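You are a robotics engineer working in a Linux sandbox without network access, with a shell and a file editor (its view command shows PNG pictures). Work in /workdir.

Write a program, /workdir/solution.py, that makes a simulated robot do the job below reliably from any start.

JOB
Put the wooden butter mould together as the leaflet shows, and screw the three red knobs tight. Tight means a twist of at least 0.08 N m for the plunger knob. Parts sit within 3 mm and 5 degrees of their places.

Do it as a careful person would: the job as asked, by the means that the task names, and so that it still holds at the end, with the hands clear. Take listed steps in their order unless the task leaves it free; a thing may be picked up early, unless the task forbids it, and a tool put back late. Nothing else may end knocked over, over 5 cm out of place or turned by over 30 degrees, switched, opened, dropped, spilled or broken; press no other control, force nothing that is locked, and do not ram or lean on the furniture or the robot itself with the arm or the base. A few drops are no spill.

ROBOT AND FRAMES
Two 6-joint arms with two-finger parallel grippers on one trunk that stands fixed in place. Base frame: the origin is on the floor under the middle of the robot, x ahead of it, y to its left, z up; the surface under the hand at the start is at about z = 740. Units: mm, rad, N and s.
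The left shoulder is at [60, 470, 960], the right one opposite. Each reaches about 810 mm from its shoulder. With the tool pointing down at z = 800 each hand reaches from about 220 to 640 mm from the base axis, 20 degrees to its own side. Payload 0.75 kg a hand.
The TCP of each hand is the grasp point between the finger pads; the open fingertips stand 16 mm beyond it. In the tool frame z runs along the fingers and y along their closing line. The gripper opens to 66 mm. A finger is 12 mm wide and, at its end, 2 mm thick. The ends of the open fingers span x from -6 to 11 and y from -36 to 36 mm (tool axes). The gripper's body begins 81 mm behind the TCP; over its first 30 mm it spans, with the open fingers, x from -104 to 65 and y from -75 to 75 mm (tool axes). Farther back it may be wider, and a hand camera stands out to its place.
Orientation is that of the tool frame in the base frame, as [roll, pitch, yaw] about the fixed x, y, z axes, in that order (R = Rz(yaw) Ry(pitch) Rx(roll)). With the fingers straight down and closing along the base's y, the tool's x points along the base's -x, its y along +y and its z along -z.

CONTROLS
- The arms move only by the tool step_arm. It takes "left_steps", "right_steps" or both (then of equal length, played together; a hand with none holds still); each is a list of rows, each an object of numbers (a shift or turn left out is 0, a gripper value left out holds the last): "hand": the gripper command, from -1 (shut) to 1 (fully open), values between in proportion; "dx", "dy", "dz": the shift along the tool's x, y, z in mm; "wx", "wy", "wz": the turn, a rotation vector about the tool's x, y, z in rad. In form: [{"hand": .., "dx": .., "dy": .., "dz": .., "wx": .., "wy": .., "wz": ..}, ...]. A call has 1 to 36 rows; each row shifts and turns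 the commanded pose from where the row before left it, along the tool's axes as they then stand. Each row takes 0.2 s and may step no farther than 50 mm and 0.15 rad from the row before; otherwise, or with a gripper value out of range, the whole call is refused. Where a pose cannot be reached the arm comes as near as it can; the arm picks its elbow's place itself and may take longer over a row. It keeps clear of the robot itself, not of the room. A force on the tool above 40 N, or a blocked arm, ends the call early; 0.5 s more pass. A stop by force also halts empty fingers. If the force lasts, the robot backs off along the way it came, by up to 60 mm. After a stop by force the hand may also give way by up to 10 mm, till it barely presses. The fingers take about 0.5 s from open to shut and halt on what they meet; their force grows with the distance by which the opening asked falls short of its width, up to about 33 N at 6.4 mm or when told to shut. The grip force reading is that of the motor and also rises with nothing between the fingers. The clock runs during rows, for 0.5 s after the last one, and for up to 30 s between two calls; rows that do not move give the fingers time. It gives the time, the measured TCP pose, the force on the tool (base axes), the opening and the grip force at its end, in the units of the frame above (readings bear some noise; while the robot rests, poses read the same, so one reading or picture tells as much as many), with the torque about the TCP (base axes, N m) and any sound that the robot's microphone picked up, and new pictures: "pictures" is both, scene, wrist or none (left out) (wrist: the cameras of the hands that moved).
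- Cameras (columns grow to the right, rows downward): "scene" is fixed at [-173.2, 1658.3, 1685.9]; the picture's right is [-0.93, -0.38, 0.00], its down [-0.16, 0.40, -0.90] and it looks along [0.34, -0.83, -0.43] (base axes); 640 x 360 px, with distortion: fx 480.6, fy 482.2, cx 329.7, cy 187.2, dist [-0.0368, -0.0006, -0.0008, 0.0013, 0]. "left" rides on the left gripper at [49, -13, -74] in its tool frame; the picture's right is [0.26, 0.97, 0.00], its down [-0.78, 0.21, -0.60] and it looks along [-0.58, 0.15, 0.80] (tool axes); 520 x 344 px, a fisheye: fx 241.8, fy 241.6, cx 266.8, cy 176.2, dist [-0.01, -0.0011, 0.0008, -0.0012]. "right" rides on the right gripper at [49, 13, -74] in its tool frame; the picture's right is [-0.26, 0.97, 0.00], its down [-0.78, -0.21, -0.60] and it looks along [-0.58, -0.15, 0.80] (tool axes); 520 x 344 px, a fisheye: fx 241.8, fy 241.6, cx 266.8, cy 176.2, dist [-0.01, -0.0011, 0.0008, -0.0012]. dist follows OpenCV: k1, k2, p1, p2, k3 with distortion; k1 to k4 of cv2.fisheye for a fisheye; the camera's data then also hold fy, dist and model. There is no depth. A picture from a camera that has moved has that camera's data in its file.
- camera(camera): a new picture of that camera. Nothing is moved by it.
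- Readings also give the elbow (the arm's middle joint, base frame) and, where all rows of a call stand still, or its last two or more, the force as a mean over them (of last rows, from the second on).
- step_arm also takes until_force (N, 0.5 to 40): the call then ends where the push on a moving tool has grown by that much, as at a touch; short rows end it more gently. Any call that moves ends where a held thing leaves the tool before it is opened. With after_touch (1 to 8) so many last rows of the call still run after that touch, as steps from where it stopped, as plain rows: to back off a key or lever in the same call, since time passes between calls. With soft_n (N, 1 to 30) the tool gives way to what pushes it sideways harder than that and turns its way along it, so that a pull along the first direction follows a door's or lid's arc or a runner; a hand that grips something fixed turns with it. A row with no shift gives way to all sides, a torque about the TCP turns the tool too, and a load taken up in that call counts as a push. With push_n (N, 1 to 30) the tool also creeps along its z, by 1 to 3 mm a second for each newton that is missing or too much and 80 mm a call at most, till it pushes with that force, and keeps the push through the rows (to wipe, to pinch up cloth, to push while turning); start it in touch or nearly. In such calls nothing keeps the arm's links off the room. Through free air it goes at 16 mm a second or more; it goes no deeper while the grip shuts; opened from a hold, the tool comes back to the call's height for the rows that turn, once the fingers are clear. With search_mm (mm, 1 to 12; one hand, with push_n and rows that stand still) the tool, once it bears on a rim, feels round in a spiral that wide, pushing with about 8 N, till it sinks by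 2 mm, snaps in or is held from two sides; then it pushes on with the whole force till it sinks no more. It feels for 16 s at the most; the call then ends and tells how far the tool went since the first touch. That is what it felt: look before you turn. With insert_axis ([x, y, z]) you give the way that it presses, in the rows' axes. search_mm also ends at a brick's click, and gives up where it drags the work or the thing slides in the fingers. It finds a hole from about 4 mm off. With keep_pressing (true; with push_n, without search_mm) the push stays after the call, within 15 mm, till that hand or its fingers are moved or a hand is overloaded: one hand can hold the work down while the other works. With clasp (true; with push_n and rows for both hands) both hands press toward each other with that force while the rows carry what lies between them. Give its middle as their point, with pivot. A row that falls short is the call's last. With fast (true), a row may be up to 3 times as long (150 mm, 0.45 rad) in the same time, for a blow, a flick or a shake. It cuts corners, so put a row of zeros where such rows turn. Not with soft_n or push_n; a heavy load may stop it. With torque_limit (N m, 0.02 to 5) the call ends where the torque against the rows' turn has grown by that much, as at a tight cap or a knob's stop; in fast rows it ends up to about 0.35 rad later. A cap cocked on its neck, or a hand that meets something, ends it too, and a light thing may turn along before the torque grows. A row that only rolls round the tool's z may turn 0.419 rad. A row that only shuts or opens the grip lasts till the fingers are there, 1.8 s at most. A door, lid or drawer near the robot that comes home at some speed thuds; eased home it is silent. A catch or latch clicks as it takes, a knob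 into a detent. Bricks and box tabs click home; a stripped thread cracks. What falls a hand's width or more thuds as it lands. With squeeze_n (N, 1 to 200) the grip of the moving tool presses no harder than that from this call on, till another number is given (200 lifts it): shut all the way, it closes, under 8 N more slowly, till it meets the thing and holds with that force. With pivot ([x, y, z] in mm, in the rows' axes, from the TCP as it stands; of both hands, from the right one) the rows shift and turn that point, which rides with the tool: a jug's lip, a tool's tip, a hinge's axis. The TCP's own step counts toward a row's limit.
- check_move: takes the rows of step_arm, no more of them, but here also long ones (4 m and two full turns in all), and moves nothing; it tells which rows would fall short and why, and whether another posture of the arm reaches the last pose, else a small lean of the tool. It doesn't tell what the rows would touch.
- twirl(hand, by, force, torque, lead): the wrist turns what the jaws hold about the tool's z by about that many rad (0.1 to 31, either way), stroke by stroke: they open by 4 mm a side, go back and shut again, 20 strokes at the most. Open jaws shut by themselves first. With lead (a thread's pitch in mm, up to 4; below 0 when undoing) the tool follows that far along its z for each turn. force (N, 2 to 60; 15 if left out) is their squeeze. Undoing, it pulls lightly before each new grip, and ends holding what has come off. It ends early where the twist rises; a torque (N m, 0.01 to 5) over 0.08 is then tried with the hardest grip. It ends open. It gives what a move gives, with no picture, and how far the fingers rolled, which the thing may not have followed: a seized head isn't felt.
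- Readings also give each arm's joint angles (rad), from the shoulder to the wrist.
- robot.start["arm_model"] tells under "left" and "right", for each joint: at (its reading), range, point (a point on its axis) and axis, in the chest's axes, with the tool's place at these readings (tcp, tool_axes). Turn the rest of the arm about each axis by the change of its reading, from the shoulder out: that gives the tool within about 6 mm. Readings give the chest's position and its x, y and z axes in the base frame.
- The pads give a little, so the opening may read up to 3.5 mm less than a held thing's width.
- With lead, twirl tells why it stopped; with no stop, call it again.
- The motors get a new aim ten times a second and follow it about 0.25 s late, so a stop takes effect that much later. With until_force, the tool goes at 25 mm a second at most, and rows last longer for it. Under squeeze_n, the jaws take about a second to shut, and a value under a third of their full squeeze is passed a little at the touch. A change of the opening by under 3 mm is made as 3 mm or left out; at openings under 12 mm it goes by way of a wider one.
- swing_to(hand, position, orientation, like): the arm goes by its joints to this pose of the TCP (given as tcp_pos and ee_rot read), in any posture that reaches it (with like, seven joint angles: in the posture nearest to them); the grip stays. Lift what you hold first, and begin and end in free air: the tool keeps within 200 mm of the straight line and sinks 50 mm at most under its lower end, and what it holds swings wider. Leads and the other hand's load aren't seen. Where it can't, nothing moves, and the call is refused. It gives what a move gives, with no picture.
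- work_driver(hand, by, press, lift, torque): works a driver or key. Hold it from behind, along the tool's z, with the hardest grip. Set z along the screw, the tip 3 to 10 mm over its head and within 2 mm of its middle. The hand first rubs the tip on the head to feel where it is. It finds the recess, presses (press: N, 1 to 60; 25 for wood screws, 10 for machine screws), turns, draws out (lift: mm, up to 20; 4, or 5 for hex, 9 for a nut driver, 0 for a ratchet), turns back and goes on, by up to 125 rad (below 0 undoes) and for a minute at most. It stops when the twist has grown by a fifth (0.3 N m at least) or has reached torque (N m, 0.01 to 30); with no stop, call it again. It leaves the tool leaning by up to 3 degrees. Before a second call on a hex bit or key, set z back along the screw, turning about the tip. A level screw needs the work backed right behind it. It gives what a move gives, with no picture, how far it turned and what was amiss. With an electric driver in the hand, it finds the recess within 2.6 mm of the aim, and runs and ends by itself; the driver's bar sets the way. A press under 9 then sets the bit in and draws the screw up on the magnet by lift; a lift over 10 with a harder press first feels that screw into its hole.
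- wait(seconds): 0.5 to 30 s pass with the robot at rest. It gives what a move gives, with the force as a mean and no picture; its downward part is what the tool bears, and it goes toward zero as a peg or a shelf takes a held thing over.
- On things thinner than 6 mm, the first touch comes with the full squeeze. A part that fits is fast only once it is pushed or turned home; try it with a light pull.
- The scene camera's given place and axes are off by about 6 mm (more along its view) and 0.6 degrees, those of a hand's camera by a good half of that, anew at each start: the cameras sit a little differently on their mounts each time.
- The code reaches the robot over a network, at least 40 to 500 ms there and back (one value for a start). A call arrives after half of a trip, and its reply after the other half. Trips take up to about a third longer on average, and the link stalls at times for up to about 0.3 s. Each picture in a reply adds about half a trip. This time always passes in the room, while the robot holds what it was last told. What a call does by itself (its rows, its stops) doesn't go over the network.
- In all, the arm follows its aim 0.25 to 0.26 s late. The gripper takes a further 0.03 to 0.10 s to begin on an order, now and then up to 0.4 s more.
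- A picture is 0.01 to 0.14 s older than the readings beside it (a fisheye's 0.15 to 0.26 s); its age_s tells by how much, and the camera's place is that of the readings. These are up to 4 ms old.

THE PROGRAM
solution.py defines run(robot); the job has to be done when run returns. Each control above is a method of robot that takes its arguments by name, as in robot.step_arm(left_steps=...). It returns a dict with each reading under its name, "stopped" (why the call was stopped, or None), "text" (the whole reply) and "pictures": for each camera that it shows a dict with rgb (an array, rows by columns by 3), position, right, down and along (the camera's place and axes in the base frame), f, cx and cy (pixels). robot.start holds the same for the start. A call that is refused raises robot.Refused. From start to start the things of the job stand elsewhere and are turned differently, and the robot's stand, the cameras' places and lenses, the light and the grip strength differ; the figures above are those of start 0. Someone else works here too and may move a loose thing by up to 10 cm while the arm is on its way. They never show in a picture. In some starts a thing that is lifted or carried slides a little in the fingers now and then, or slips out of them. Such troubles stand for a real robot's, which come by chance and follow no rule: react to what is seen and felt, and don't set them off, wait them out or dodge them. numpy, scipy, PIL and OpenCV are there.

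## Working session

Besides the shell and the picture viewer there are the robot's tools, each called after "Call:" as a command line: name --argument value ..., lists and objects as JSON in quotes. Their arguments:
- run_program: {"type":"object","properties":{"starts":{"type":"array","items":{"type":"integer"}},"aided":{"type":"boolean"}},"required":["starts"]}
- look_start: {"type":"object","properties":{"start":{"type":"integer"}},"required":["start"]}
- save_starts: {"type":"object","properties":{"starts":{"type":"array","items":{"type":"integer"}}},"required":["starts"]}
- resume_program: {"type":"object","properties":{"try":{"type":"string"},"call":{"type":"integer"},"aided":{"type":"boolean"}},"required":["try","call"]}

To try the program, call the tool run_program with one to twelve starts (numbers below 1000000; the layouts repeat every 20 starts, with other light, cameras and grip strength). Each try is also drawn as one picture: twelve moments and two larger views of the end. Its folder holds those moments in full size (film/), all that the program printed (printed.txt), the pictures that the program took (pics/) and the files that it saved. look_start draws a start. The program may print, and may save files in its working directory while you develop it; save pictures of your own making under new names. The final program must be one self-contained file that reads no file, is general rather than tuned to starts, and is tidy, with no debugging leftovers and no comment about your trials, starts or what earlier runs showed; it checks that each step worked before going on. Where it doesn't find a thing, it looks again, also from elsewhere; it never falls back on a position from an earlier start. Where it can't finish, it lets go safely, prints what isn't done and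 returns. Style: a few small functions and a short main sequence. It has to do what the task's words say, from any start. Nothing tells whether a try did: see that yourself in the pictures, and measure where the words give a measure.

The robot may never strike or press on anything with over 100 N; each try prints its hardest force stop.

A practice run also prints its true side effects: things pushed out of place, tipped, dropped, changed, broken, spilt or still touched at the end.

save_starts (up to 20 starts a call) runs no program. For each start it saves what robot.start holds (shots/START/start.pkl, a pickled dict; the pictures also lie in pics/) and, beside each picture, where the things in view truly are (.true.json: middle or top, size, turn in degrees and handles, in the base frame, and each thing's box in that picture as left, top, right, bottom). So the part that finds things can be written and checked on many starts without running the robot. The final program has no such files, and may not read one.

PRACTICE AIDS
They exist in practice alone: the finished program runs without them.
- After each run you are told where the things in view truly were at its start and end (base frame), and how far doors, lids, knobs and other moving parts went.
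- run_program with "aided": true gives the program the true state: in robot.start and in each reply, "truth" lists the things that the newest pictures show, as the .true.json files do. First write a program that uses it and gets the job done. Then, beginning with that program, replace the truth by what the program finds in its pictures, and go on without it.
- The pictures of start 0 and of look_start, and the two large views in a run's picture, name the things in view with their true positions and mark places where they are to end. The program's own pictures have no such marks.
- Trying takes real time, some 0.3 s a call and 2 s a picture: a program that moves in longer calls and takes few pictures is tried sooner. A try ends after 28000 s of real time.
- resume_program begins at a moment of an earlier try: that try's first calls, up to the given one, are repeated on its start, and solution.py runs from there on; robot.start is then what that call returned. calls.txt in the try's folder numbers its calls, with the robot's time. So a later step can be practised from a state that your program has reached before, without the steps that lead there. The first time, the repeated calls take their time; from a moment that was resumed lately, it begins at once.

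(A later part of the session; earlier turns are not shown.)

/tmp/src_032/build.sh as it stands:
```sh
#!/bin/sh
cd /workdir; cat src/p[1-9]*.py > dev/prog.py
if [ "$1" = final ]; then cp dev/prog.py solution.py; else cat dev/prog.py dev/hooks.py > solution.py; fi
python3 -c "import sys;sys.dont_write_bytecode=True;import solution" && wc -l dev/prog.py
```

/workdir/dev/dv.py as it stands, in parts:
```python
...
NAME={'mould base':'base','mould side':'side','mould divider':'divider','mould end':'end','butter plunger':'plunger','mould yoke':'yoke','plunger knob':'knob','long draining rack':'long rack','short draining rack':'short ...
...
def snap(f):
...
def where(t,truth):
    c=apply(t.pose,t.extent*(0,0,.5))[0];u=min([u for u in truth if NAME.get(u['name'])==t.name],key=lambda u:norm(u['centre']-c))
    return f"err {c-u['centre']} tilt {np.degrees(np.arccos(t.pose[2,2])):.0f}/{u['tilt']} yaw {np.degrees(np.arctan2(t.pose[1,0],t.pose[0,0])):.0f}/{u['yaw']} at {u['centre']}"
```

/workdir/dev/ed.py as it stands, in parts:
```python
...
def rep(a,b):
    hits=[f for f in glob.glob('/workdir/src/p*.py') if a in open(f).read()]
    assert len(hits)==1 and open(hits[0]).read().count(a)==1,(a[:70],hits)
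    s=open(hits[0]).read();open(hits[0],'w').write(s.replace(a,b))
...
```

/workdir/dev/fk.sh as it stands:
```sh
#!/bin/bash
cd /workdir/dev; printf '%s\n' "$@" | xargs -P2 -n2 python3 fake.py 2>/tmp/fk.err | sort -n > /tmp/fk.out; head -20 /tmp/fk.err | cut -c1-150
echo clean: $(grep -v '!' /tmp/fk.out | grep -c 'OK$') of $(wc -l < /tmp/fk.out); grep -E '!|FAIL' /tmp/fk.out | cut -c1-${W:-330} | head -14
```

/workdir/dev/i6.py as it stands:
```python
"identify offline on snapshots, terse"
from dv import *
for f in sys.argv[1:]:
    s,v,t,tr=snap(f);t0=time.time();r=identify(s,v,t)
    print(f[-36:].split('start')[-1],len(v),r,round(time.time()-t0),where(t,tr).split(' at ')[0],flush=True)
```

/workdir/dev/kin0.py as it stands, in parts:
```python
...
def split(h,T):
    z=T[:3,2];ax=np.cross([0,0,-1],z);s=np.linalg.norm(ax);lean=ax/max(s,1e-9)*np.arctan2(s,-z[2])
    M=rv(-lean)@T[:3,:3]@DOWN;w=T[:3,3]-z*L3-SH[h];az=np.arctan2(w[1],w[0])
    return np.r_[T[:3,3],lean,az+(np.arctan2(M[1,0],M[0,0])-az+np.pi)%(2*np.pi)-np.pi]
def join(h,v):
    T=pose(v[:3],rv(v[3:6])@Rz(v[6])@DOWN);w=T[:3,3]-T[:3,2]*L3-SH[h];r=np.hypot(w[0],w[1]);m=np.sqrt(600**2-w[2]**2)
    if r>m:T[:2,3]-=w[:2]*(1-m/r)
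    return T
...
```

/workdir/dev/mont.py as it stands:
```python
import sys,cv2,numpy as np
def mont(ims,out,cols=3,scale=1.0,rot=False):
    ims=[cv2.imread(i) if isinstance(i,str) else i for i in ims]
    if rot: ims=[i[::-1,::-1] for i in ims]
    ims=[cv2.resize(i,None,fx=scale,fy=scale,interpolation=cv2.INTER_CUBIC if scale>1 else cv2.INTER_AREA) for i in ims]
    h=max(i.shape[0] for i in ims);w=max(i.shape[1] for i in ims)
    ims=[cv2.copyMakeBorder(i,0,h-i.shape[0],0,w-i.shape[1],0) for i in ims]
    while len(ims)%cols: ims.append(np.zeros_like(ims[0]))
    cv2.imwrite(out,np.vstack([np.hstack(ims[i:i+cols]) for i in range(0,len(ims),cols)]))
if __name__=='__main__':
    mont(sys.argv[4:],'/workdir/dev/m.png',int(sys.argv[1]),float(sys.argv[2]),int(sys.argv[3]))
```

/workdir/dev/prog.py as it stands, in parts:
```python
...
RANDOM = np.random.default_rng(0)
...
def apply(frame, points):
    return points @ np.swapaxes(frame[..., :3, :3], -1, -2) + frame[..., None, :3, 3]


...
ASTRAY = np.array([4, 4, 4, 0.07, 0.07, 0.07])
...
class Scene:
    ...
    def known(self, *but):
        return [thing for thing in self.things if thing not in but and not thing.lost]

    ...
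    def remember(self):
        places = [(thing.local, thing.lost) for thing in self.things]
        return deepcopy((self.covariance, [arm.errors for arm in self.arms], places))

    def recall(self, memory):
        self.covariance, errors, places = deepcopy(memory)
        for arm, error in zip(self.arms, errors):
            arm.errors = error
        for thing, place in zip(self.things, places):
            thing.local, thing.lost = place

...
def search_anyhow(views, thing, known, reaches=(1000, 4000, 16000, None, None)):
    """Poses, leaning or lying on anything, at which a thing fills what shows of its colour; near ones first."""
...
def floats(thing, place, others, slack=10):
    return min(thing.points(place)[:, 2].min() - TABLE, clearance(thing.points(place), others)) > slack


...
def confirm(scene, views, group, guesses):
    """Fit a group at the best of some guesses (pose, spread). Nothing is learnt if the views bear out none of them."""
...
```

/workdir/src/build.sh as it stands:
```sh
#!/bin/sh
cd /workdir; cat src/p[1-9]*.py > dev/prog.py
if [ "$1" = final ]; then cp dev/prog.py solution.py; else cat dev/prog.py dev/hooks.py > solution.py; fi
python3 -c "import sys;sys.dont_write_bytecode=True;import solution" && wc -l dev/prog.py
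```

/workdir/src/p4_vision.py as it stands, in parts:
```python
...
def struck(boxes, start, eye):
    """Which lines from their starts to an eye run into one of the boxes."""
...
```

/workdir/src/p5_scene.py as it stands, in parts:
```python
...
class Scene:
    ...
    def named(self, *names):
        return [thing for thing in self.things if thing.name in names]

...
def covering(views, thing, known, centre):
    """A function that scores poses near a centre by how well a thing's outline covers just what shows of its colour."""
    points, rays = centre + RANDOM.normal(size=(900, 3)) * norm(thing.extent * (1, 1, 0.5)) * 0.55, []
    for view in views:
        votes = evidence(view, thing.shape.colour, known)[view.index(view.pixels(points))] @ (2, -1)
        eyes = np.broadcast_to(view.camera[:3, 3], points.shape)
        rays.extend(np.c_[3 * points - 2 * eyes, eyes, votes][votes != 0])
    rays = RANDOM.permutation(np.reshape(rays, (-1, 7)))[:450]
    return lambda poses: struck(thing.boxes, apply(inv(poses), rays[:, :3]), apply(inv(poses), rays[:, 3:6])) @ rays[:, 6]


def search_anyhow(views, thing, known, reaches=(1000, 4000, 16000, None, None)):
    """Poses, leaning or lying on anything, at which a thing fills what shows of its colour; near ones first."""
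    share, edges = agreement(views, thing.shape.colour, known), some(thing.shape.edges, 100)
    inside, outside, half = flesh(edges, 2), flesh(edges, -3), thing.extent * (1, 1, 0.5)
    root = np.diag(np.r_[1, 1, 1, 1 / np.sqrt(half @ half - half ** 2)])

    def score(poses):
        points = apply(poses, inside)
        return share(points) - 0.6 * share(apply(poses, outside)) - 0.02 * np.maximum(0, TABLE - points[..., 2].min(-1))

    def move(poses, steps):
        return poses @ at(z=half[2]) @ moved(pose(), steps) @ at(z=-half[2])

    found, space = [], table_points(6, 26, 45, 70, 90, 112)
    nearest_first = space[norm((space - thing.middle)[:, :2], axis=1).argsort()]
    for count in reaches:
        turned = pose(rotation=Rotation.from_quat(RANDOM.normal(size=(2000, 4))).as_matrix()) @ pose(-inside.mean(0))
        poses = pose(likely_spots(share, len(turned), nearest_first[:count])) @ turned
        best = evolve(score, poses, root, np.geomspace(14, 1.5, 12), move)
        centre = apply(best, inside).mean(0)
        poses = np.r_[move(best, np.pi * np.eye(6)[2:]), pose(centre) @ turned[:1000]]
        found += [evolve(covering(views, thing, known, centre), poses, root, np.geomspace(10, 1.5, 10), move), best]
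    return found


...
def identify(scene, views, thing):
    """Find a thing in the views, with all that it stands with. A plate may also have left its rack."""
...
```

View /workdir/dev/m.png

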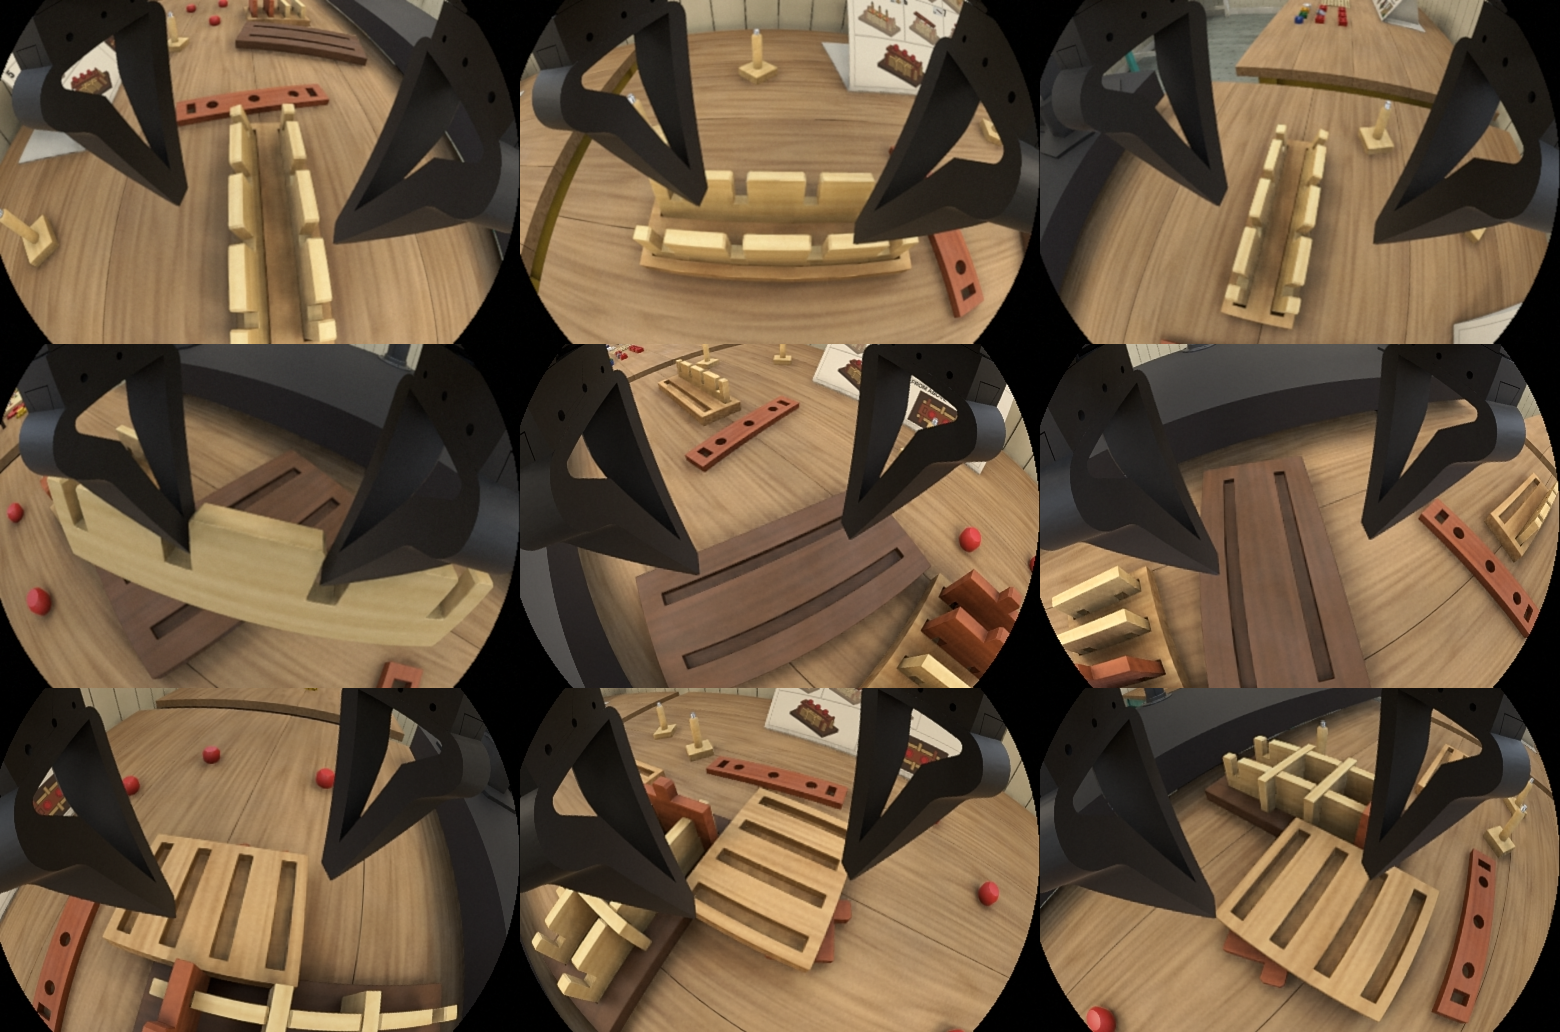

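```bash
cd /workdir/src; PYTHONPATH=../dev python3 - <<'E'
from ed import *
rep('''    rays = RANDOM.permutation(np.reshape(rays, (-1, 7)))[:450]
    return lambda poses: struck(thing.boxes, apply(inv(poses), rays[:, :3]), apply(inv(poses), rays[:, 3:6])) @ rays[:, 6]
''','''    starts, eyes, votes = np.hsplit(RANDOM.permutation(np.reshape(rays, (-1, 7)))[:450], (3, 6))
    return lambda poses: struck(thing.boxes, apply(inv(poses), starts), apply(inv(poses), eyes)) @ votes[:, 0]
''')
rep('reaches=(1000, 4000, 16000, None, None)','counts=(1000, 4000, 16000, None, None)')
rep('for count in reaches:','for count in counts:')
E
./build.sh; awk 'length>120' *.py; cat p7_act.py p8_job.py
```

```text
1833 dev/prog.py
# ---------------------------------------------------------------------------------------------
# Moving and looking

# The left hand's stops on its tour of the table, as arguments of tool_at; the right hand mirrors them.
TOUR = [(290, 60, 980, 0, 0, 0), (450, 60, 930, -0.2, -0.15, -0.15), (300, 170, 940, 1.0, 0, 0),
        (330, 330, 950, -1.6, -0.2, 0), (550, 250, 930, -2.1, 0, 0), (560, 400, 940, -0.1, 0, -0.2),
        (520, 560, 980, -1.2, 0.2, 0), (290, 440, 970, -0.1, 0, 0.15)]
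PARK = (380, 520, 1020, 0, 0, 0)


def own_side(arm, stance):
    return tool_at(*np.multiply(stance, (1, arm.side, 1, arm.side, arm.side, 1)))


def outline(scene, arm):
    """Points of a hand and its load, in the tool frame."""
    load = [apply(thing.local, some(thing.shape.edges, 150)[:, 0]) for thing in scene.things if thing.hand is arm]
    return np.vstack([hand_points(arm.opening), *load])


def has_room(scene, arm, tools):
    return arm.leeway(tools).min() > -0.25 and clearance(apply(tools, outline(scene, arm)), scene.obstacles()) > 18


def crossing(scene, arm, goal):
    """The corners of the lowest way from above the hand to above the goal that clears all on the table."""
    def lifted(tool):
        return at(z=max(0, level - apply(tool, outline(scene, arm))[:, 2].min())) @ tool

    upright = [arm.drawn_in(tool_at(*arm.stance(tool)[:4])) for tool in (arm.tool, goal)]
    for level, between in product(TABLE + np.arange(100, 280, 15), ([], upright)):
        corners = [lifted(tool) for tool in (arm.tool, *between, at(z=15) @ goal)]
        if has_room(scene, arm, arm.path([corners[0], *corners], 12)):
            return corners
    raise Mishap(f"the {arm.name} hand has no free way")


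def travel(scene, arm, goal):
    """Up, across and down to the goal, once the other hand is out of the way."""
    for other in scene.arms:
        if other is not arm and other is scene.working:
            travel(scene, other, own_side(other, PARK))
    scene.working = arm
    corners = crossing(scene, arm, goal)
    if (height := corners[0][2, 3] - arm.tool[2, 3]) > 1:
        arm.rise(height)
    for way in arm.path(corners), arm.path([corners[-1], goal], 20):
        arm.renew_aim()
        arm.follow(way)


def tour(scene):
    views = []
    for arm in scene.arms:
        for stance in TOUR:
            travel(scene, arm, own_side(arm, stance))
            views.append(View(arm, arm.picture()))
    return views


def look(scene, arm):
    """Take a picture, and note which things have plainly left their places."""
    view = View(arm, arm.picture()).sort_colours(scene.table_colour[arm])
    scene.open_view(view)
    for thing in scene.things:
        if not thing.hand and norm(thing.pose[:3, 3] - view.camera[:3, 3]) < 420:
            samples = colour_samples(view, thing, scene.things)
            thing.lost |= len(samples) > max(40, len(thing.shape.edges) / 8) and samples.mean() < 0.2
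    return view


def viewpoint(scene, place, bearing):
    """An arm and a tool pose that show the place between the open fingers, from this bearing off the arm's line."""
    arms = sorted(scene.arms, key=lambda arm: span(arm, place))
    for distance, lean, arm in product((230, 300, 380), (0, 0.3, 0.6), arms):
        tool = (at(*place[:2, 3], TABLE + 25, arm.line_to(place)) @ tool_at(0, 0, 0, bearing, lean_y=-lean)
                @ at(*-apply(arm.mount, distance * unit(np.array([0, -0.2, 1])))[0]))
        if (tool[2, 3] > TABLE + 120 and arm.leeway(tool) > 1
                and clearance(apply(tool, hand_points(66)), scene.obstacles()) > 20):
            return arm, tool
    return None


def look_around(scene, place):
    views, bearings = [], RANDOM.uniform(-0.15, 0.15, 3) + (-1.8, 0, 1.8)
    for arm, tool in filter(None, [viewpoint(scene, place, bearing) for bearing in bearings]):
        arm.open_to(66)
        travel(scene, arm, tool)
        views.append(look(scene, arm))
    return views


def locate(scene, thing):
    """Find a thing again, around its last place or else on the whole table."""
    place, views = thing.pose, []
    for attempt in range(4):
        views += look_around(scene, place)
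        if identify(scene, views, thing):
            if thing.name == "knob":
                orient(scene, look_around(scene, thing.pose), thing)
            return
        if attempt % 2 == 0:
            views = [view.sort_colours(scene.table_colour[view.arm]) for view in tour(scene)]
        place = standing_guesses(scene, views, scene.group(thing))[0][0]
    raise Unfinished(f"the {thing.name} cannot be found")


def find_lost(scene):
    for thing in scene.things:
        if thing.lost:
            locate(scene, thing)


def check_standing(scene, view, thing, spreads=(2, 7)):
    """Measure a thing anew, with all that stands with it. Tells whether it, or much of what it bears, was seen."""
    group = scene.group(thing.support or thing)
    for spread in spreads:
        scene.loosen(group, flat(spread, spread / max(60, group[0].extent[0])))
        for part in group[1:]:
            scene.pin(part, max(1, spread / 3))
        seen = [part for part in group if scene.measure(view, part, 0.33 if part is thing else 0.15)]
        if thing in seen or sum(part.support is thing for part in seen) > max(2, len(group) / 2):
            return True
    return False


def check_held(scene, view, thing):
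    """Measure how a thing sits in the fingers, where it may have slid down or turned. Tells whether it was seen."""
    def attempt(drop, spread, odds):
        thing.local = at(z=drop) @ thing.local
        scene.loosen([thing], np.array(spread), 8 * Z)
        return odds * (scene.measure(view, thing) or 0)

    firm, loose = [0.3, 0.1, 1.2, 0.003, 0.4 / thing.extent[0], 0.005], [3, 0.6, 4, 0.02, 0.12, 0.04]
    return scene.best_of(attempt, [(0, firm, 1.2)] + [(drop, loose, 1) for drop in (2, 10, 19)])


# ---------------------------------------------------------------------------------------------
# Handling

def ease(arm, tip, goal, way, size, entry, press=6.5, slack=1.2):
    """Ease a frame on the tool along a way to its goal, or until it bears on something. Gives how far short it is.

    Near the entry, so far short of the goal, it only goes on while a thing of this size is within slack of the line.
    """
    for count in range(80):
        step = gap(arm.tool @ tip, goal)
        short = step[:3] @ way
        if short < 0.7 or arm.bearing > press and count:
            break
        step[:3] -= short * way
        step[abs(step) < np.r_[0.2, 0.2, 0.2, np.array([1.8, 1.8, 0.8]) / (size + 45)]] = 0
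        astray = norm(step * (1, 1, 1, 0, 0, size)) - slack - 0.01 * count
        if -2 < short - entry < 4:
            stride = 0.2 if astray > 0 else 2
        else:
            stride = 2 if astray > 1.2 else np.clip(abs(short - entry) / 2, 2, 7)
        step[:3] += min(stride, short) * way
        arm.creep(tip, step, way)
    return short


def unjam(scene, thing):
    """Raise a held plate that leans in a rack's groove, or it would jam there and take the rack along."""
    if 0.85 < thing.pose[2, 2] < 0.99 and clearance(thing.pose[:3, 3], scene.named(*RACKS)) < 0:
        raised = moved(thing.pose, np.r_[0, 0, 0, 0.6 * np.cross(thing.pose[:3, 2], Z)])
        thing.hand.follow(thing.hand.path([thing.hand.tool, raised @ inv(thing.local)], 5))


def take(scene, move):
    """Look at the thing from just above, then pinch it."""
    arm, thing, grip, pinch, _ = move
    arm.open_to(pinch.opening)
    travel(scene, arm, thing.pose @ grip @ at(z=-HOVER))
    view = look(scene, arm)
    if not check_standing(scene, view, thing):
        thing.lost = True
        raise Mishap(f"the {thing.name} is not where it was")
    if thing.name == "knob" and reverses([view], thing):
        raise Mishap(f"the {thing.name} lies the other way round")
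    ease(arm, pose(), thing.pose @ grip, (thing.pose @ grip)[:3, 2], 20, entry=8, press=8)
    meant, found = inv(grip), inv(arm.tool) @ thing.pose
    if not arm.shut_on(pinch.width):
        thing.lost = True
        arm.open_to(pinch.opening)
        arm.rise(HOVER)
        raise Mishap(f"the fingers missed the {thing.name}")
    thing.local = moved(pose(), gap(pose(), found @ grip) * (1, 0, 1, 0, 1, 0)) @ meant
    thing.hand, thing.pinch, thing.support, scene.impasses = arm, pinch, None, 0
    scene.forget(scene.rows[thing], np.zeros(6))
    scene.loosen([thing], np.array([0.6, 0.4, 0.5, 0.01, 0.006, 0.02]), 8 * Z)
    unjam(scene, thing)


def release(scene, thing):
    """Open the fingers a little and lift them clear."""
    arm = thing.hand
    thing.local, thing.hand, thing.lost = thing.pose, None, True
    scene.forget(scene.rows[thing], [1, 1, 1, 0.02, 0.02, 0.02])
    arm.open_to(thing.pinch.opening)
    arm.rise(max(HOVER, TABLE + 130 - arm.tool[2, 3]))
    arm.open_to(66)


def settle(scene, thing):
    """Take a thing to stand upright on the table."""
    x, y, _ = thing.pose[:3, 3]
    thing.local = at(x, y, TABLE, np.arctan2(thing.pose[1, 0], thing.pose[0, 0]))
    scene.forget(scene.rows[thing], flat(0.7, 0.01))


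def lower(thing, goal, entry=0, press=6.5, slack=1.2):
    return ease(thing.hand, thing.local, goal, -Z, thing.extent[0], entry, press, slack)


def set_down(scene, move):
    """Put the held thing on the table. Where it is not sure to stand as meant, it has to be looked for."""
    arm, thing = move.arm, move.thing
    travel(scene, arm, at(z=20) @ move.goal @ inv(thing.local))
    seen = check_held(scene, look(scene, arm), thing)
    lower(thing, at(z=-2) @ move.goal, press=5.5, slack=4)
    release(scene, thing)
    if seen and thing.upright:
        settle(scene, thing)
        thing.lost = tilt(arm.tool) < 0.3 and not check_standing(scene, look(scene, arm), thing)


def carry(scene, move):
    """Take a thing to another place on the table, if there is a move for that. Tells whether there is."""
    if move:
        take(scene, move)
        set_down(scene, move)
    return bool(move)


def slide(scene, thing, awkwardness):
    """Draw a thing over the table to a less awkward place, or first clear its way. Tells whether anything was done."""
    route = slide_route(scene, thing, awkwardness)
    for other in scene.named(*SMALL):
        gaps = room(thing.extent, route, other)
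        if other is not thing and not other.support and min(gaps) < min(10, gaps[0] - 2):
            trail = [Thing(thing.name, place) for place in route]
            return carry(scene, plan_aside(scene, other, scene.arms[other.name == "knob":], trail))
    costs = -0.2 * np.arange(len(route) - 1)
    if move := len(route) > 1 and plan(scene, thing, holds_on(scene, thing, False), route[1:], costs):
        take(scene, move)
        route = route[:abs(route - move.goal).sum((1, 2)).argmin() + 1]
        for last, place in [*zip(route, route[1:]), route[-2:]]:
            way = unit(gap(last @ move.grip, place @ move.grip)[:3])
            move.arm.creep(pose(), gap(move.arm.tool, place @ inv(thing.local)), way)
        release(scene, thing)
        settle(scene, thing)
    return bool(move)


# ---------------------------------------------------------------------------------------------
# The job

# Where each part goes on the base, how high above that it hovers and first meets others, which parts guide it,
# by what share it hovers nearer the base's middle, and how far the hand may lean.
Seat = namedtuple("Seat", "kind place hover entry guides_x guides_y inset lean", defaults=((), (), 0, 0.45))
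CROSSPIECES = ("divider", "end")
LEAFLET = ([Seat("side", at(0, y, 16), 24, 7) for y in (-31, 31)]
           + [Seat("divider", at(x, 0, 23, np.pi / 2), 62, 27, ["side"], ["side"]) for x in (-31, 31)]
           + [Seat("end", at(x, 0, 23, np.pi / 2), 62, 27, ["side"], ["side"]) for x in (-93, 93)]
           + [Seat("plunger", at(x, 0, 23), 70, 49, CROSSPIECES, ["side"], 0.14) for x in (-62, 62, 0)]
           + [Seat("yoke", at(0, 0, 86), 40, 18, ["end"], ["end"])]
           + [Seat("knob", at(x, 0, 102), 26, 14, ["yoke"], ["yoke"], lean=0.05) for x in (-62, 62, 0)])
STROKE, TIGHT = 2.85, 0.17


def seat_poses(scene, seat):
    """The poses that a part may take between its neighbours as they really stand."""
    base, shift = scene.base, np.zeros(3)
    for axis, kinds in enumerate((seat.guides_x, seat.guides_y)):
        guides = sorted([thing for thing in scene.named(*kinds) if thing.support is base],
                        key=lambda thing: norm(thing.place[:2, 3] - seat.place[:2, 3]))[:2]
        for guide in guides:
            beside = inv(base.pose) @ guide.pose @ inv(guide.place) @ seat.place
            shift[axis] += (beside - seat.place)[axis, 3] / len(guides)
    return base.pose @ at(*shift) @ seat.place @ symmetries(SHAPES[seat.kind])


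def nearest(poses, target):
    return poses[norm(gap(target, poses)[:, 3:], axis=1).argmin()]


def sits(scene, thing, seat, proud=0):
    """Whether no corner of a thing is farther from where it belongs than can be told from a picture."""
    miss = gap(nearest(seat_poses(scene, seat), thing.pose), thing.pose)
    height = abs(miss[2]) + norm(miss[3:5] @ thing.pose[:2, 1::-1] * thing.extent[:2])
    return norm(miss[:2]) < 5 and height < 4.8 + proud and norm(miss[3:5]) < max(0.12, 4.5 / thing.extent[0])


def check_mould(scene, view):
    if not check_standing(scene, view, scene.base, (0.8, 2.5, 7)):
        scene.base.lost = True
        raise Mishap("the mould is not where it was")


def check_both(scene, thing):
    """Measure a held part and the mould in one picture."""
    view = look(scene, thing.hand)
    if not check_held(scene, view, thing):
        raise Mishap(f"the {thing.name} is not seen in the fingers")
    check_mould(scene, view)


def check_placed(scene, arm, thing):
    """Measure the mould and a part that has been left on it. Tells whether the part was seen."""
    thing.lost, view = True, look(scene, arm)
    check_mould(scene, view)
    thing.lost = not scene.measure(view, thing)
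    return not thing.lost


def bring_over(scene, move, seat):
    """Hold the part just above where it enters, and give its goal. A long one first goes to see the base's end."""
    def goal():
        return nearest(seat_poses(scene, seat), move.goal)

    def hover():
        return at(*seat.inset * (scene.base.pose - goal())[:2, 3], seat.hover) @ goal() @ inv(thing.local)

    arm, thing = move.arm, move.thing
    aside = arm.drawn_in(at(*110 * hover()[:2, 0], max(0, 100 - seat.place[2, 3] - seat.hover)) @ hover())
    if thing.extent[0] > 100 and has_room(scene, arm, aside):
        travel(scene, arm, aside)
        check_both(scene, thing)
    travel(scene, arm, hover())
    check_both(scene, thing)
    tool = goal() @ inv(thing.local)
    if tilt(tool) > seat.lean + 0.07 or arm.leeway(tool) < -0.2:
        raise Mishap(f"the {thing.name} sits askew in the fingers")
    return goal()


def goes_home(part, goal, seat, attempt):
    return lower(part, goal, seat.entry, min(7 + attempt, 11), 0.5) < min(0.4 * seat.entry, 4.5) + 0.3 * attempt


def takes_thread(knob, goal, seat, attempt):
    """Whether a knob, pressed lightly onto its stud, resists a turn back. If so, it gets its first turn."""
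    arm = knob.hand
    if lower(knob, goal, seat.entry, 5.5, 0.5) > 11.5:
        return False
    arm.relax(0.5)
    if caught := arm.roll(arm.joints[5] - 1.2, torque_limit=0.07):
        arm.relax()
        arm.roll(STROKE, torque_limit=0.15)
        knob.local = inv(arm.tool) @ at(z=7) @ goal
    return caught


def insert(scene, move, seat):
    """Lower a part into its seat. Where it catches, lift it and try again a little to one side."""
    thing, enters = move.thing, takes_thread if seat.kind == "knob" else goes_home
    for attempt in range(10 if seat.kind == "knob" else 5):
        aside = 0.6 * np.sqrt(max(0, attempt - 1)) * turn(Z, 2.4 * attempt) @ X
        if enters(thing, at(*aside) @ bring_over(scene, move, seat), seat, attempt):
            return release(scene, thing)
        scene.loosen([thing], np.array([0.4, 0.1, 1, 0.005, 1.2 / thing.extent[0], 0.005]), 8 * Z)
    scene.base.lost = True
    raise Mishap(f"the {thing.name} does not go in")


def pinch_knob(arm, knob, squeeze):
    if not arm.shut_on(knob.pinch.width, squeeze):
        arm.open_to(66)
        arm.rise(HOVER)
        raise Mishap("the fingers missed the knob")


def run_down(arm, knob, tool):
    """Turn a knob lightly, stroke by stroke, while the hand keeps its place. Tells whether it came to its stop."""
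    ease(arm, pose(), tool, -Z, 20, entry=7, slack=0.7)
    arm.relax()
    for _ in range(8):
        if norm(gap(arm.tool, tool)[:3] * (1, 1, 0.5)) > 3:
            break
        arm.roll(-STROKE)
        pinch_knob(arm, knob, 18)
        stopped = arm.roll(STROKE, torque_limit=0.1)
        arm.open_to(knob.pinch.opening)
        if stopped:
            return True
    return False


def tighten(arm, knob, tool):
    """Turn a knob on in small steps. Tells whether its twist, beyond the wrist's friction, rose to a tight one."""
    arm.roll(0)
    ease(arm, pose(), tool, -Z, 20, entry=2, slack=0.7)
    arm.relax()
    arm.roll(arm.joints[5] + 0.05)
    enough = max(0.01, arm.mean_twist(8)) + TIGHT
    pinch_knob(arm, knob, 200)
    for _ in range(100):
        arm.roll(arm.joints[5] + 0.012)
        if tight := arm.twist > enough and arm.mean_twist(4) > enough:
            break
    arm.open_to(knob.pinch.opening)
    return tight


def screw_down(scene, knob, seat):
    """Run a knob down with the hand on its axis, then tighten it with the pads' middle. Tells whether it is tight."""
    def round_knob():
        return tool_at(*knob.middle[:2], TABLE + seat.place[2, 3] + 21, arm.line_to(knob.pose))

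    arm, knob.pinch = min(scene.arms, key=lambda arm: span(arm, knob.pose)), knob.shape.pinches[0]
    arm.open_to(knob.pinch.opening)
    travel(scene, arm, at(z=HOVER) @ round_knob())
    if not check_placed(scene, arm, knob):
        return False
    knob.lost = True
    tight = run_down(arm, knob, round_knob()) and tighten(arm, knob, round_knob() @ at(-3, 0, 3.5))
    arm.rise(HOVER)
    knob.local = seat_poses(scene, seat)[0]
    scene.forget(scene.rows[knob], [1.5, 1.5, 4, 0, 0, 0])
    return check_placed(scene, arm, knob) and tight and sits(scene, knob, seat)


def plan_seat(scene, thing, holds, seat):
    """A move that seats a part with one of its best pinches, or None."""
    goals, firm = seat_poses(scene, seat), [hold for hold in holds if hold.pinch.cost < 0.3]
    return plan(scene, thing, firm, goals, np.zeros(len(goals)), seat.lean, seat.hover)


def serves(scene, arm, seat):
    """Whether an arm could fill a seat if it held the part."""
    model = Thing(seat.kind, at(z=TABLE))
    holds = [Hold(arm, inv(model.pose) @ tool, pinch, 0) for tool, pinch in grasps(model, True)]
    return bool(plan_seat(scene, model, holds, seat))


def prepare(scene, parts, seat):
    """Do something toward a hand being able to seat one of the parts. Tells whether there was anything to do."""
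    arms = [arm for arm in scene.arms if serves(scene, arm, seat)]
    if not arms:
        return clear_round(scene, scene.base)
    return (any(carry(scene, plan_aside(scene, thing, arms)) for thing in parts)
            or any(shift(scene, thing) or clear_round(scene, thing) for thing in parts))


def advance(scene, seat):
    """Do the next thing toward filling a seat. Tells whether it is filled."""
    screwed = seat.kind == "knob"
    parts = sorted([thing for thing in scene.named(seat.kind) if thing.support is not scene.base],
                   key=lambda thing: (not thing.pinch, min(span(arm, thing.pose) for arm in scene.arms)))
    for thing in parts:
        if sits(scene, thing, seat, 9 * screwed):
            if filled := not screwed or screw_down(scene, thing, seat):
                thing.support = scene.base
                thing.place = nearest(seat.place @ symmetries(thing.shape), inv(scene.base.pose) @ thing.pose)
            return filled
    if scene.group(scene.base) == [scene.base] and not draw_base_near(scene):
        return False
    for thing in parts:
        if move := plan_seat(scene, thing, holds_on(scene, thing), seat):
            take(scene, move)
            insert(scene, move, seat)
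            check_placed(scene, move.arm, thing)
            return False
    if not prepare(scene, parts, seat):
        parts[0].lost, scene.impasses = True, scene.impasses + 1
        raise (Mishap if scene.impasses < 4 else Unfinished)(f"no hand can bring the {seat.kind} to its place")
    return False


def part_awkwardness(scene, thing, places):
    """How far a part is out of easy reach, and how much other things crowd the fingers at its middle."""
    space = np.min([room((25, 55), places, other) for other in scene.obstacles(thing)], 0)
    return 2 * np.maximum(0, np.min([span(arm, places) for arm in scene.arms], 0) - 570) + 2 * np.maximum(0, -space)


def shift(scene, thing):
    """Slide or turn over a part that no hand can stand elsewhere. Tells whether one could."""
    if thing.upright:
        return slide(scene, thing, partial(part_awkwardness, scene, thing))
    return carry(scene, plan_turn_over(scene, thing))


def clear_round(scene, thing):
    """Take away one of the loose parts that crowd a thing. Tells whether a hand could."""
    crowd = [other for other in scene.things if other is not thing and not other.support
             and clearance(thing.points(thing.pose), [other]) < 45]
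    return any(carry(scene, plan_aside(scene, other, scene.arms, [other]) or plan_turn_over(scene, other))
               for other in crowd)


def base_awkwardness(scene, places):
    """How far the studs are out of the right hand's reach, the grooves out of the left's, and the trunk too near."""
    left, right = scene.arms
    studs = np.maximum(span(right, places @ at(62)), span(right, places @ at(-62)))
    faults = studs - 560, span(left, places) - 575, 14 - room(scene.base.extent, places, scene.fixtures[0])
    return np.tensordot((2, 0.5, 3), np.maximum(0, faults), 1)


def draw_base_near(scene):
    """Do the next thing toward having the base within reach. Tells whether it is."""
    awkwardness = partial(base_awkwardness, scene)
    return awkwardness(scene.base.pose) < 20 or not slide(scene, scene.base, awkwardness)


def free_hands(scene):
    """After a mishap: put down what is still held, and note what has fallen from the fingers."""
    for thing in [thing for thing in scene.things if thing.hand]:
        carried = thing.pinch.lifts and thing.hand.opening > 3
        if move := carried and plan_aside(scene, thing, [thing.hand]):
            set_down(scene, move)
            thing.lost = True
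            continue
        if carried:
            lower(thing, at(z=TABLE - thing.pose[2, 3]) @ thing.pose, slack=4)
        release(scene, thing)


def persist(scene, step):
    """Repeat a step until it tells that it is done, setting right whatever goes wrong in between."""
    for _ in range(16):
        try:
            free_hands(scene)
            find_lost(scene)
            if step(scene):
                return
        except Mishap as mishap:
            print(f"Trying again: {mishap}.")
    raise Unfinished("a step failed too often")


def survey(scene):
    map_table(scene, tour(scene))
    return True


def withdraw(scene):
    travel(scene, scene.working, own_side(scene.working, PARK))
    return True


def run(robot):
    scene = Scene(robot)
    for arm in scene.arms:
        find_camera(scene, arm, robot.start["pictures"][arm.name])
    steps = [("find the parts", survey), ("draw the base near", draw_base_near)]
    steps += [(f"fit the next {seat.kind}", partial(advance, seat=seat)) for seat in LEAFLET]
    try:
        while steps:
            persist(scene, steps[0][1])
            steps.pop(0)
        print("The mould is together and its knobs are tight.")
    except Unfinished as reason:
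        print(f"Stopped, as {reason}. Not done: {', '.join(name for name, _ in steps)}.")
    with suppress(Mishap):
        free_hands(scene)
        withdraw(scene)
```

```bash
cd /workdir; timeout 570 dev/fk.sh 0 1 2 3 4 5 6 7 2>&1 | tail -5 | cut -c1-200; cd dev; python3 i6.py ../runs/032_start911/snap_1191_id_plunger.pkl ../runs/032_start911/snap_0855_id_knob.pkl ../runs/032_start59/snap_*_id_*.pkl ../runs/032_start55/snap_*_id_*.pkl; rm -rf /tmp/src_033; cp -r ../src /tmp/src_033
```

```text
clean: 8 of 8
911/snap_1191_id_plunger.pkl 3 0 11 err [ -6.91   1.15 117.17] tilt 2/31 yaw -131/43.0
911/snap_0855_id_knob.pkl 3 4.322311688640075 7 err [-6.83  3.32 -0.28] tilt 134/0 yaw -175/128.0
59/snap_0113_id_knob.pkl 3 20.654653415305248 9 err [-3.17 -0.03 -0.  ] tilt 0/0 yaw -138/-63.0
59/snap_0223_id_base.pkl 3 136.0433184921573 0 err [-2.17 -0.14  0.5 ] tilt 0/0 yaw -8/-8.0
59/snap_0507_id_end.pkl 3 65.04275076475372 9 err [-2.72 -0.7  -0.91] tilt 0/0 yaw 91/-89.0
59/snap_0845_id_yoke.pkl 3 143.62273514036337 9 err [-2.84 -0.39 -0.1 ] tilt nan/0 yaw -72/108.0
55/snap_0149_id_base.pkl 3 154.8394528626961 0 err [ 0.22 -0.44  0.5 ] tilt nan/0 yaw 91/-89.0
55/snap_0204_id_base.pkl 3 137.5387112418361 0 err [ 1.16 -1.19  0.5 ] tilt 0/0 yaw 88/-92.0
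55/snap_0248_id_side.pkl 3 81.22644344473349 8 err [2.1  0.75 0.87] tilt 19/19 yaw 66/-114.0
55/snap_0744_id_yoke.pkl 3 126.02942607898414 10 err [ 1.63 -0.02 -0.1 ] tilt 0/0 yaw 82/-98.0
/workdir/dev/dv.py:29: RuntimeWarning: invalid value encountered in arccos
  return f"err {c-u['centre']} tilt {np.degrees(np.arccos(t.pose[2,2])):.0f}/{u['tilt']} yaw {np.degrees(np.arctan2(t.pose[1,0],t.pose[0,0])):.0f}/{u['yaw']} at {u['centre']}"
```

```bash
cd /workdir/dev; cat > b3.py <<'E'
"benchmark of identify on knobs"
import sys
if sys.argv[1]=='old':
    import prog_old;sys.modules['prog']=prog_old
from dv import *
r_=[];t0=time.time()
for f in sorted(glob.glob('../runs/*/snap_*_id_knob.pkl'))[::2]:
    s,v,t,tr=snap(f)
    c=[u for u in tr if NAME.get(u['name'])==t.name and all(norm(o.middle-u['centre'])>12 for o in s.named(t.name) if o is not t and not o.lost)]
    if not c or not 1<len(v)<5: continue
    r=identify(s,v,t);a=min(norm(t.middle-u['centre']) for u in c)
    r_.append('X' if not r else 'ok' if a<9 else f'W{a:.0f}')
print(sys.argv[1],r_.count('ok'),len(r_),' '.join(r_),time.time()-t0)
E
export OMP_NUM_THREADS=1 OPENBLAS_NUM_THREADS=1; timeout 560 python3 b3.py old & timeout 560 python3 b3.py new; wait
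```

```text
new 49 58 X ok ok ok ok ok ok ok ok ok ok ok ok ok ok ok ok ok ok ok ok ok X ok ok ok ok W10 W140 W38 W79 ok X ok W12 ok ok ok ok ok ok ok ok ok ok ok W10 ok ok ok ok ok ok ok ok ok ok ok 511.9876518249512
```

```bash
cd /workdir/dev; cat > a2.py <<'E'
from dv import *
import prog
cred=prog.credible;L=[]
def c2(*a): r=cred(*a);L.append(np.round(a[:4],2));return r
prog.credible=c2
for k in range(int(sys.argv[2])):
    s,v,t,tr=snap(sys.argv[1]);known=s.known(t)
    f=search_anyhow(v,t,known)
    for p in f[::2]:
        m=s.remember();t.local=p;a=where(t,tr).split(' at')[0];L.clear();r=confirm(s,v,[t],[(p,ASTRAY)]);s.recall(m)
        print(a,floats(t,p,known),round(r),*L)
    print()
E
python3 a2.py ../runs/032_start911/snap_1191_id_plunger.pkl 4
```

```text
err [-6.94  1.91  0.23] tilt 29/31 yaw -33/43.0 False 41 [0.69 0.47 0.88 1.57] [0.7  0.69 0.91 0.55] [0.67 0.68 0.83 1.89]
err [-10.44  -4.09   4.89] tilt 20/31 yaw 138/43.0 False 37 [0.66 0.43 0.88 7.66] [0.7  0.68 0.9  1.37] [0.67 0.68 0.83 2.03]
err [-9.42  0.31  5.96] tilt 25/31 yaw -46/43.0 False 37 [0.68 0.58 0.83 4.91] [0.7  0.67 0.9  3.27] [0.67 0.64 0.88 1.19]
err [-7.66 -1.21  4.69] tilt 24/31 yaw 138/43.0 False 37 [0.67 0.46 0.89 2.79] [0.68 0.67 0.82 0.28] [0.7  0.69 0.89 2.26]
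err [-155.82  136.49  -16.55] tilt 87/0 yaw 174/-123.0 False 0 [0.3  0.1  0.78 2.38] [ 0.45  0.19  0.72 10.42]

err [-10.33  -3.68   3.43] tilt 23/31 yaw -38/43.0 False 38 [0.67 0.56 0.86 6.02] [0.7  0.67 0.91 4.52] [0.68 0.64 0.87 1.64]
err [-7.47 -3.05  1.35] tilt 23/31 yaw -133/43.0 False 37 [0.67 0.46 0.87 4.42] [0.68 0.67 0.82 0.53] [0.7  0.68 0.9  1.97]
err [ 77.57 113.31 -32.67] tilt 93/31 yaw 179/43.0 False 0 [0.37 0.21 0.77 2.21] [0.49 0.34 0.76 5.23] [0.54 0.17 0.7  6.67]
err [ 74.34 114.61 -33.28] tilt 86/31 yaw -2/43.0 False 0 [0.43 0.3  0.82 3.35] [0.34 0.26 0.79 6.63] [ 0.41  0.38  0.64 10.7 ]
err [-117.88   78.59  -24.43] tilt 94/0 yaw 158/-123.0 False 0 [0.34 0.25 0.82 0.85] [ 0.25  0.23  0.49 14.69]

err [ -5.13 -30.18   8.84] tilt 23/31 yaw -134/43.0 False 0 [0.34 0.29 0.93 1.28] [0.41 0.26 0.8  5.13] [0.31 0.28 0.7  2.74]
err [-9.43  1.28 -5.35] tilt 32/31 yaw -35/43.0 False 41 [0.7  0.63 0.91 1.31] [0.7  0.67 0.88 0.65] [0.67 0.68 0.84 2.15]
err [ 74.31 112.2  -32.01] tilt 93/31 yaw -177/43.0 False 0 [0.32 0.23 0.66 8.99] [0.52 0.18 0.69 5.45] [ 0.48  0.46  0.83 22.57]
err [-147.15  122.92  -24.52] tilt 98/0 yaw 175/-123.0 False 0 [0.36 0.23 0.87 6.65] [0.39 0.18 0.67 1.72]
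err [-121.05  154.33  -21.17] tilt 96/0 yaw 162/-123.0 False 0 [0.28 0.18 0.77 1.16] [0.26 0.22 0.38 4.27]

err [-10.07  -4.37   5.83] tilt 19/31 yaw -44/43.0 False 36 [0.66 0.36 0.87 7.73] [0.68 0.66 0.83 0.91] [0.7  0.68 0.88 4.25]
err [-7.49  0.69  3.7 ] tilt 28/31 yaw -42/43.0 False 40 [0.7  0.63 0.9  1.6 ] [0.69 0.67 0.88 0.45] [0.67 0.68 0.82 1.8 ]
err [-154.72  118.12  -18.68] tilt 104/0 yaw -177/-123.0 False 0 [0.41 0.26 0.88 0.49] [ 0.42  0.17  0.59 13.15]
err [-8.12 -7.97  6.3 ] tilt 15/31 yaw -46/43.0 False 37 [ 0.67  0.55  0.86 12.35] [0.66 0.52 0.89 6.7 ] [0.7  0.68 0.89 3.95]
err [-149.09  103.79  -24.31] tilt 94/0 yaw -174/-123.0 False 0 [0.34 0.24 0.62 6.7 ] [0.3  0.21 0.73 5.46] [0.63 0.38 0.42 6.83]
```

```bash
cd /workdir/dev; sed -i "s/^    r=identify(s,v,t);a=/    k=globals().get('k',-1)+1\n    if len(sys.argv)>2 and str(k) not in sys.argv[2:]: continue\n    r=identify(s,v,t);print(k,f[8:],where(t,tr));a=/" b3.py; export OMP_NUM_THREADS=1 OPENBLAS_NUM_THREADS=1; timeout 560 python3 b3.py old 0 22 27 28 29 30 32 34 46 > o1.txt 2>&1 & timeout 560 python3 b3.py new 0 22 27 28 29 30 32 34 46 | tail -1; wait; cut -c1-170 o1.txt
```

```text
new 0 9 X X W10 W140 W38 W80 X W12 W10 70.3622555732727
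0 021_start27/snap_0744_id_knob.pkl err [ 13.47 122.67   9.44] tilt 3/0 yaw -94/57.0 at [277.0, -73.0, 855.0]
22 029_start1901/snap_0945_id_knob.pkl err [ 13.11 -28.63 127.47] tilt 1/0 yaw -133/-53.0 at [330.0, -121.0, 753.0]
27 029_start1904/snap_0458_id_knob.pkl err [-5.93 -7.59 -0.7 ] tilt 55/54 yaw 120/-1.0 at [502.0, -227.0, 757.0]
28 029_start1904/snap_0546_id_knob.pkl err [ -63.06 -124.52   -4.18] tilt 0/153 yaw 165/40.0 at [534.0, -313.0, 757.0]
29 029_start1904/snap_0616_id_knob.pkl err [  7.97 -37.28  -4.07] tilt 179/54 yaw -55/-1.0 at [502.0, -227.0, 757.0]
30 029_start1904/snap_0693_id_knob.pkl err [ 44.38 -66.23  -1.83] tilt 95/153 yaw 34/40.0 at [534.0, -313.0, 757.0]
32 029_start1904/snap_0913_id_knob.pkl err [-121.67  -55.64   89.56] tilt 1/0 yaw -64/-136.0 at [596.0, -382.0, 753.0]
34 029_start1904/snap_1230_id_knob.pkl err [-6.04 -8.8   1.43] tilt 90/90 yaw -80/6.0 at [536.0, -432.0, 755.0]
46 029_start1915/snap_0687_id_knob.pkl err [-8.48 -3.65 -4.03] tilt 179/145 yaw 35/32.0 at [373.0, -69.0, 757.0]
old 0 9 X X W10 W140 W38 W80 X W11 W10 84.55875301361084
```

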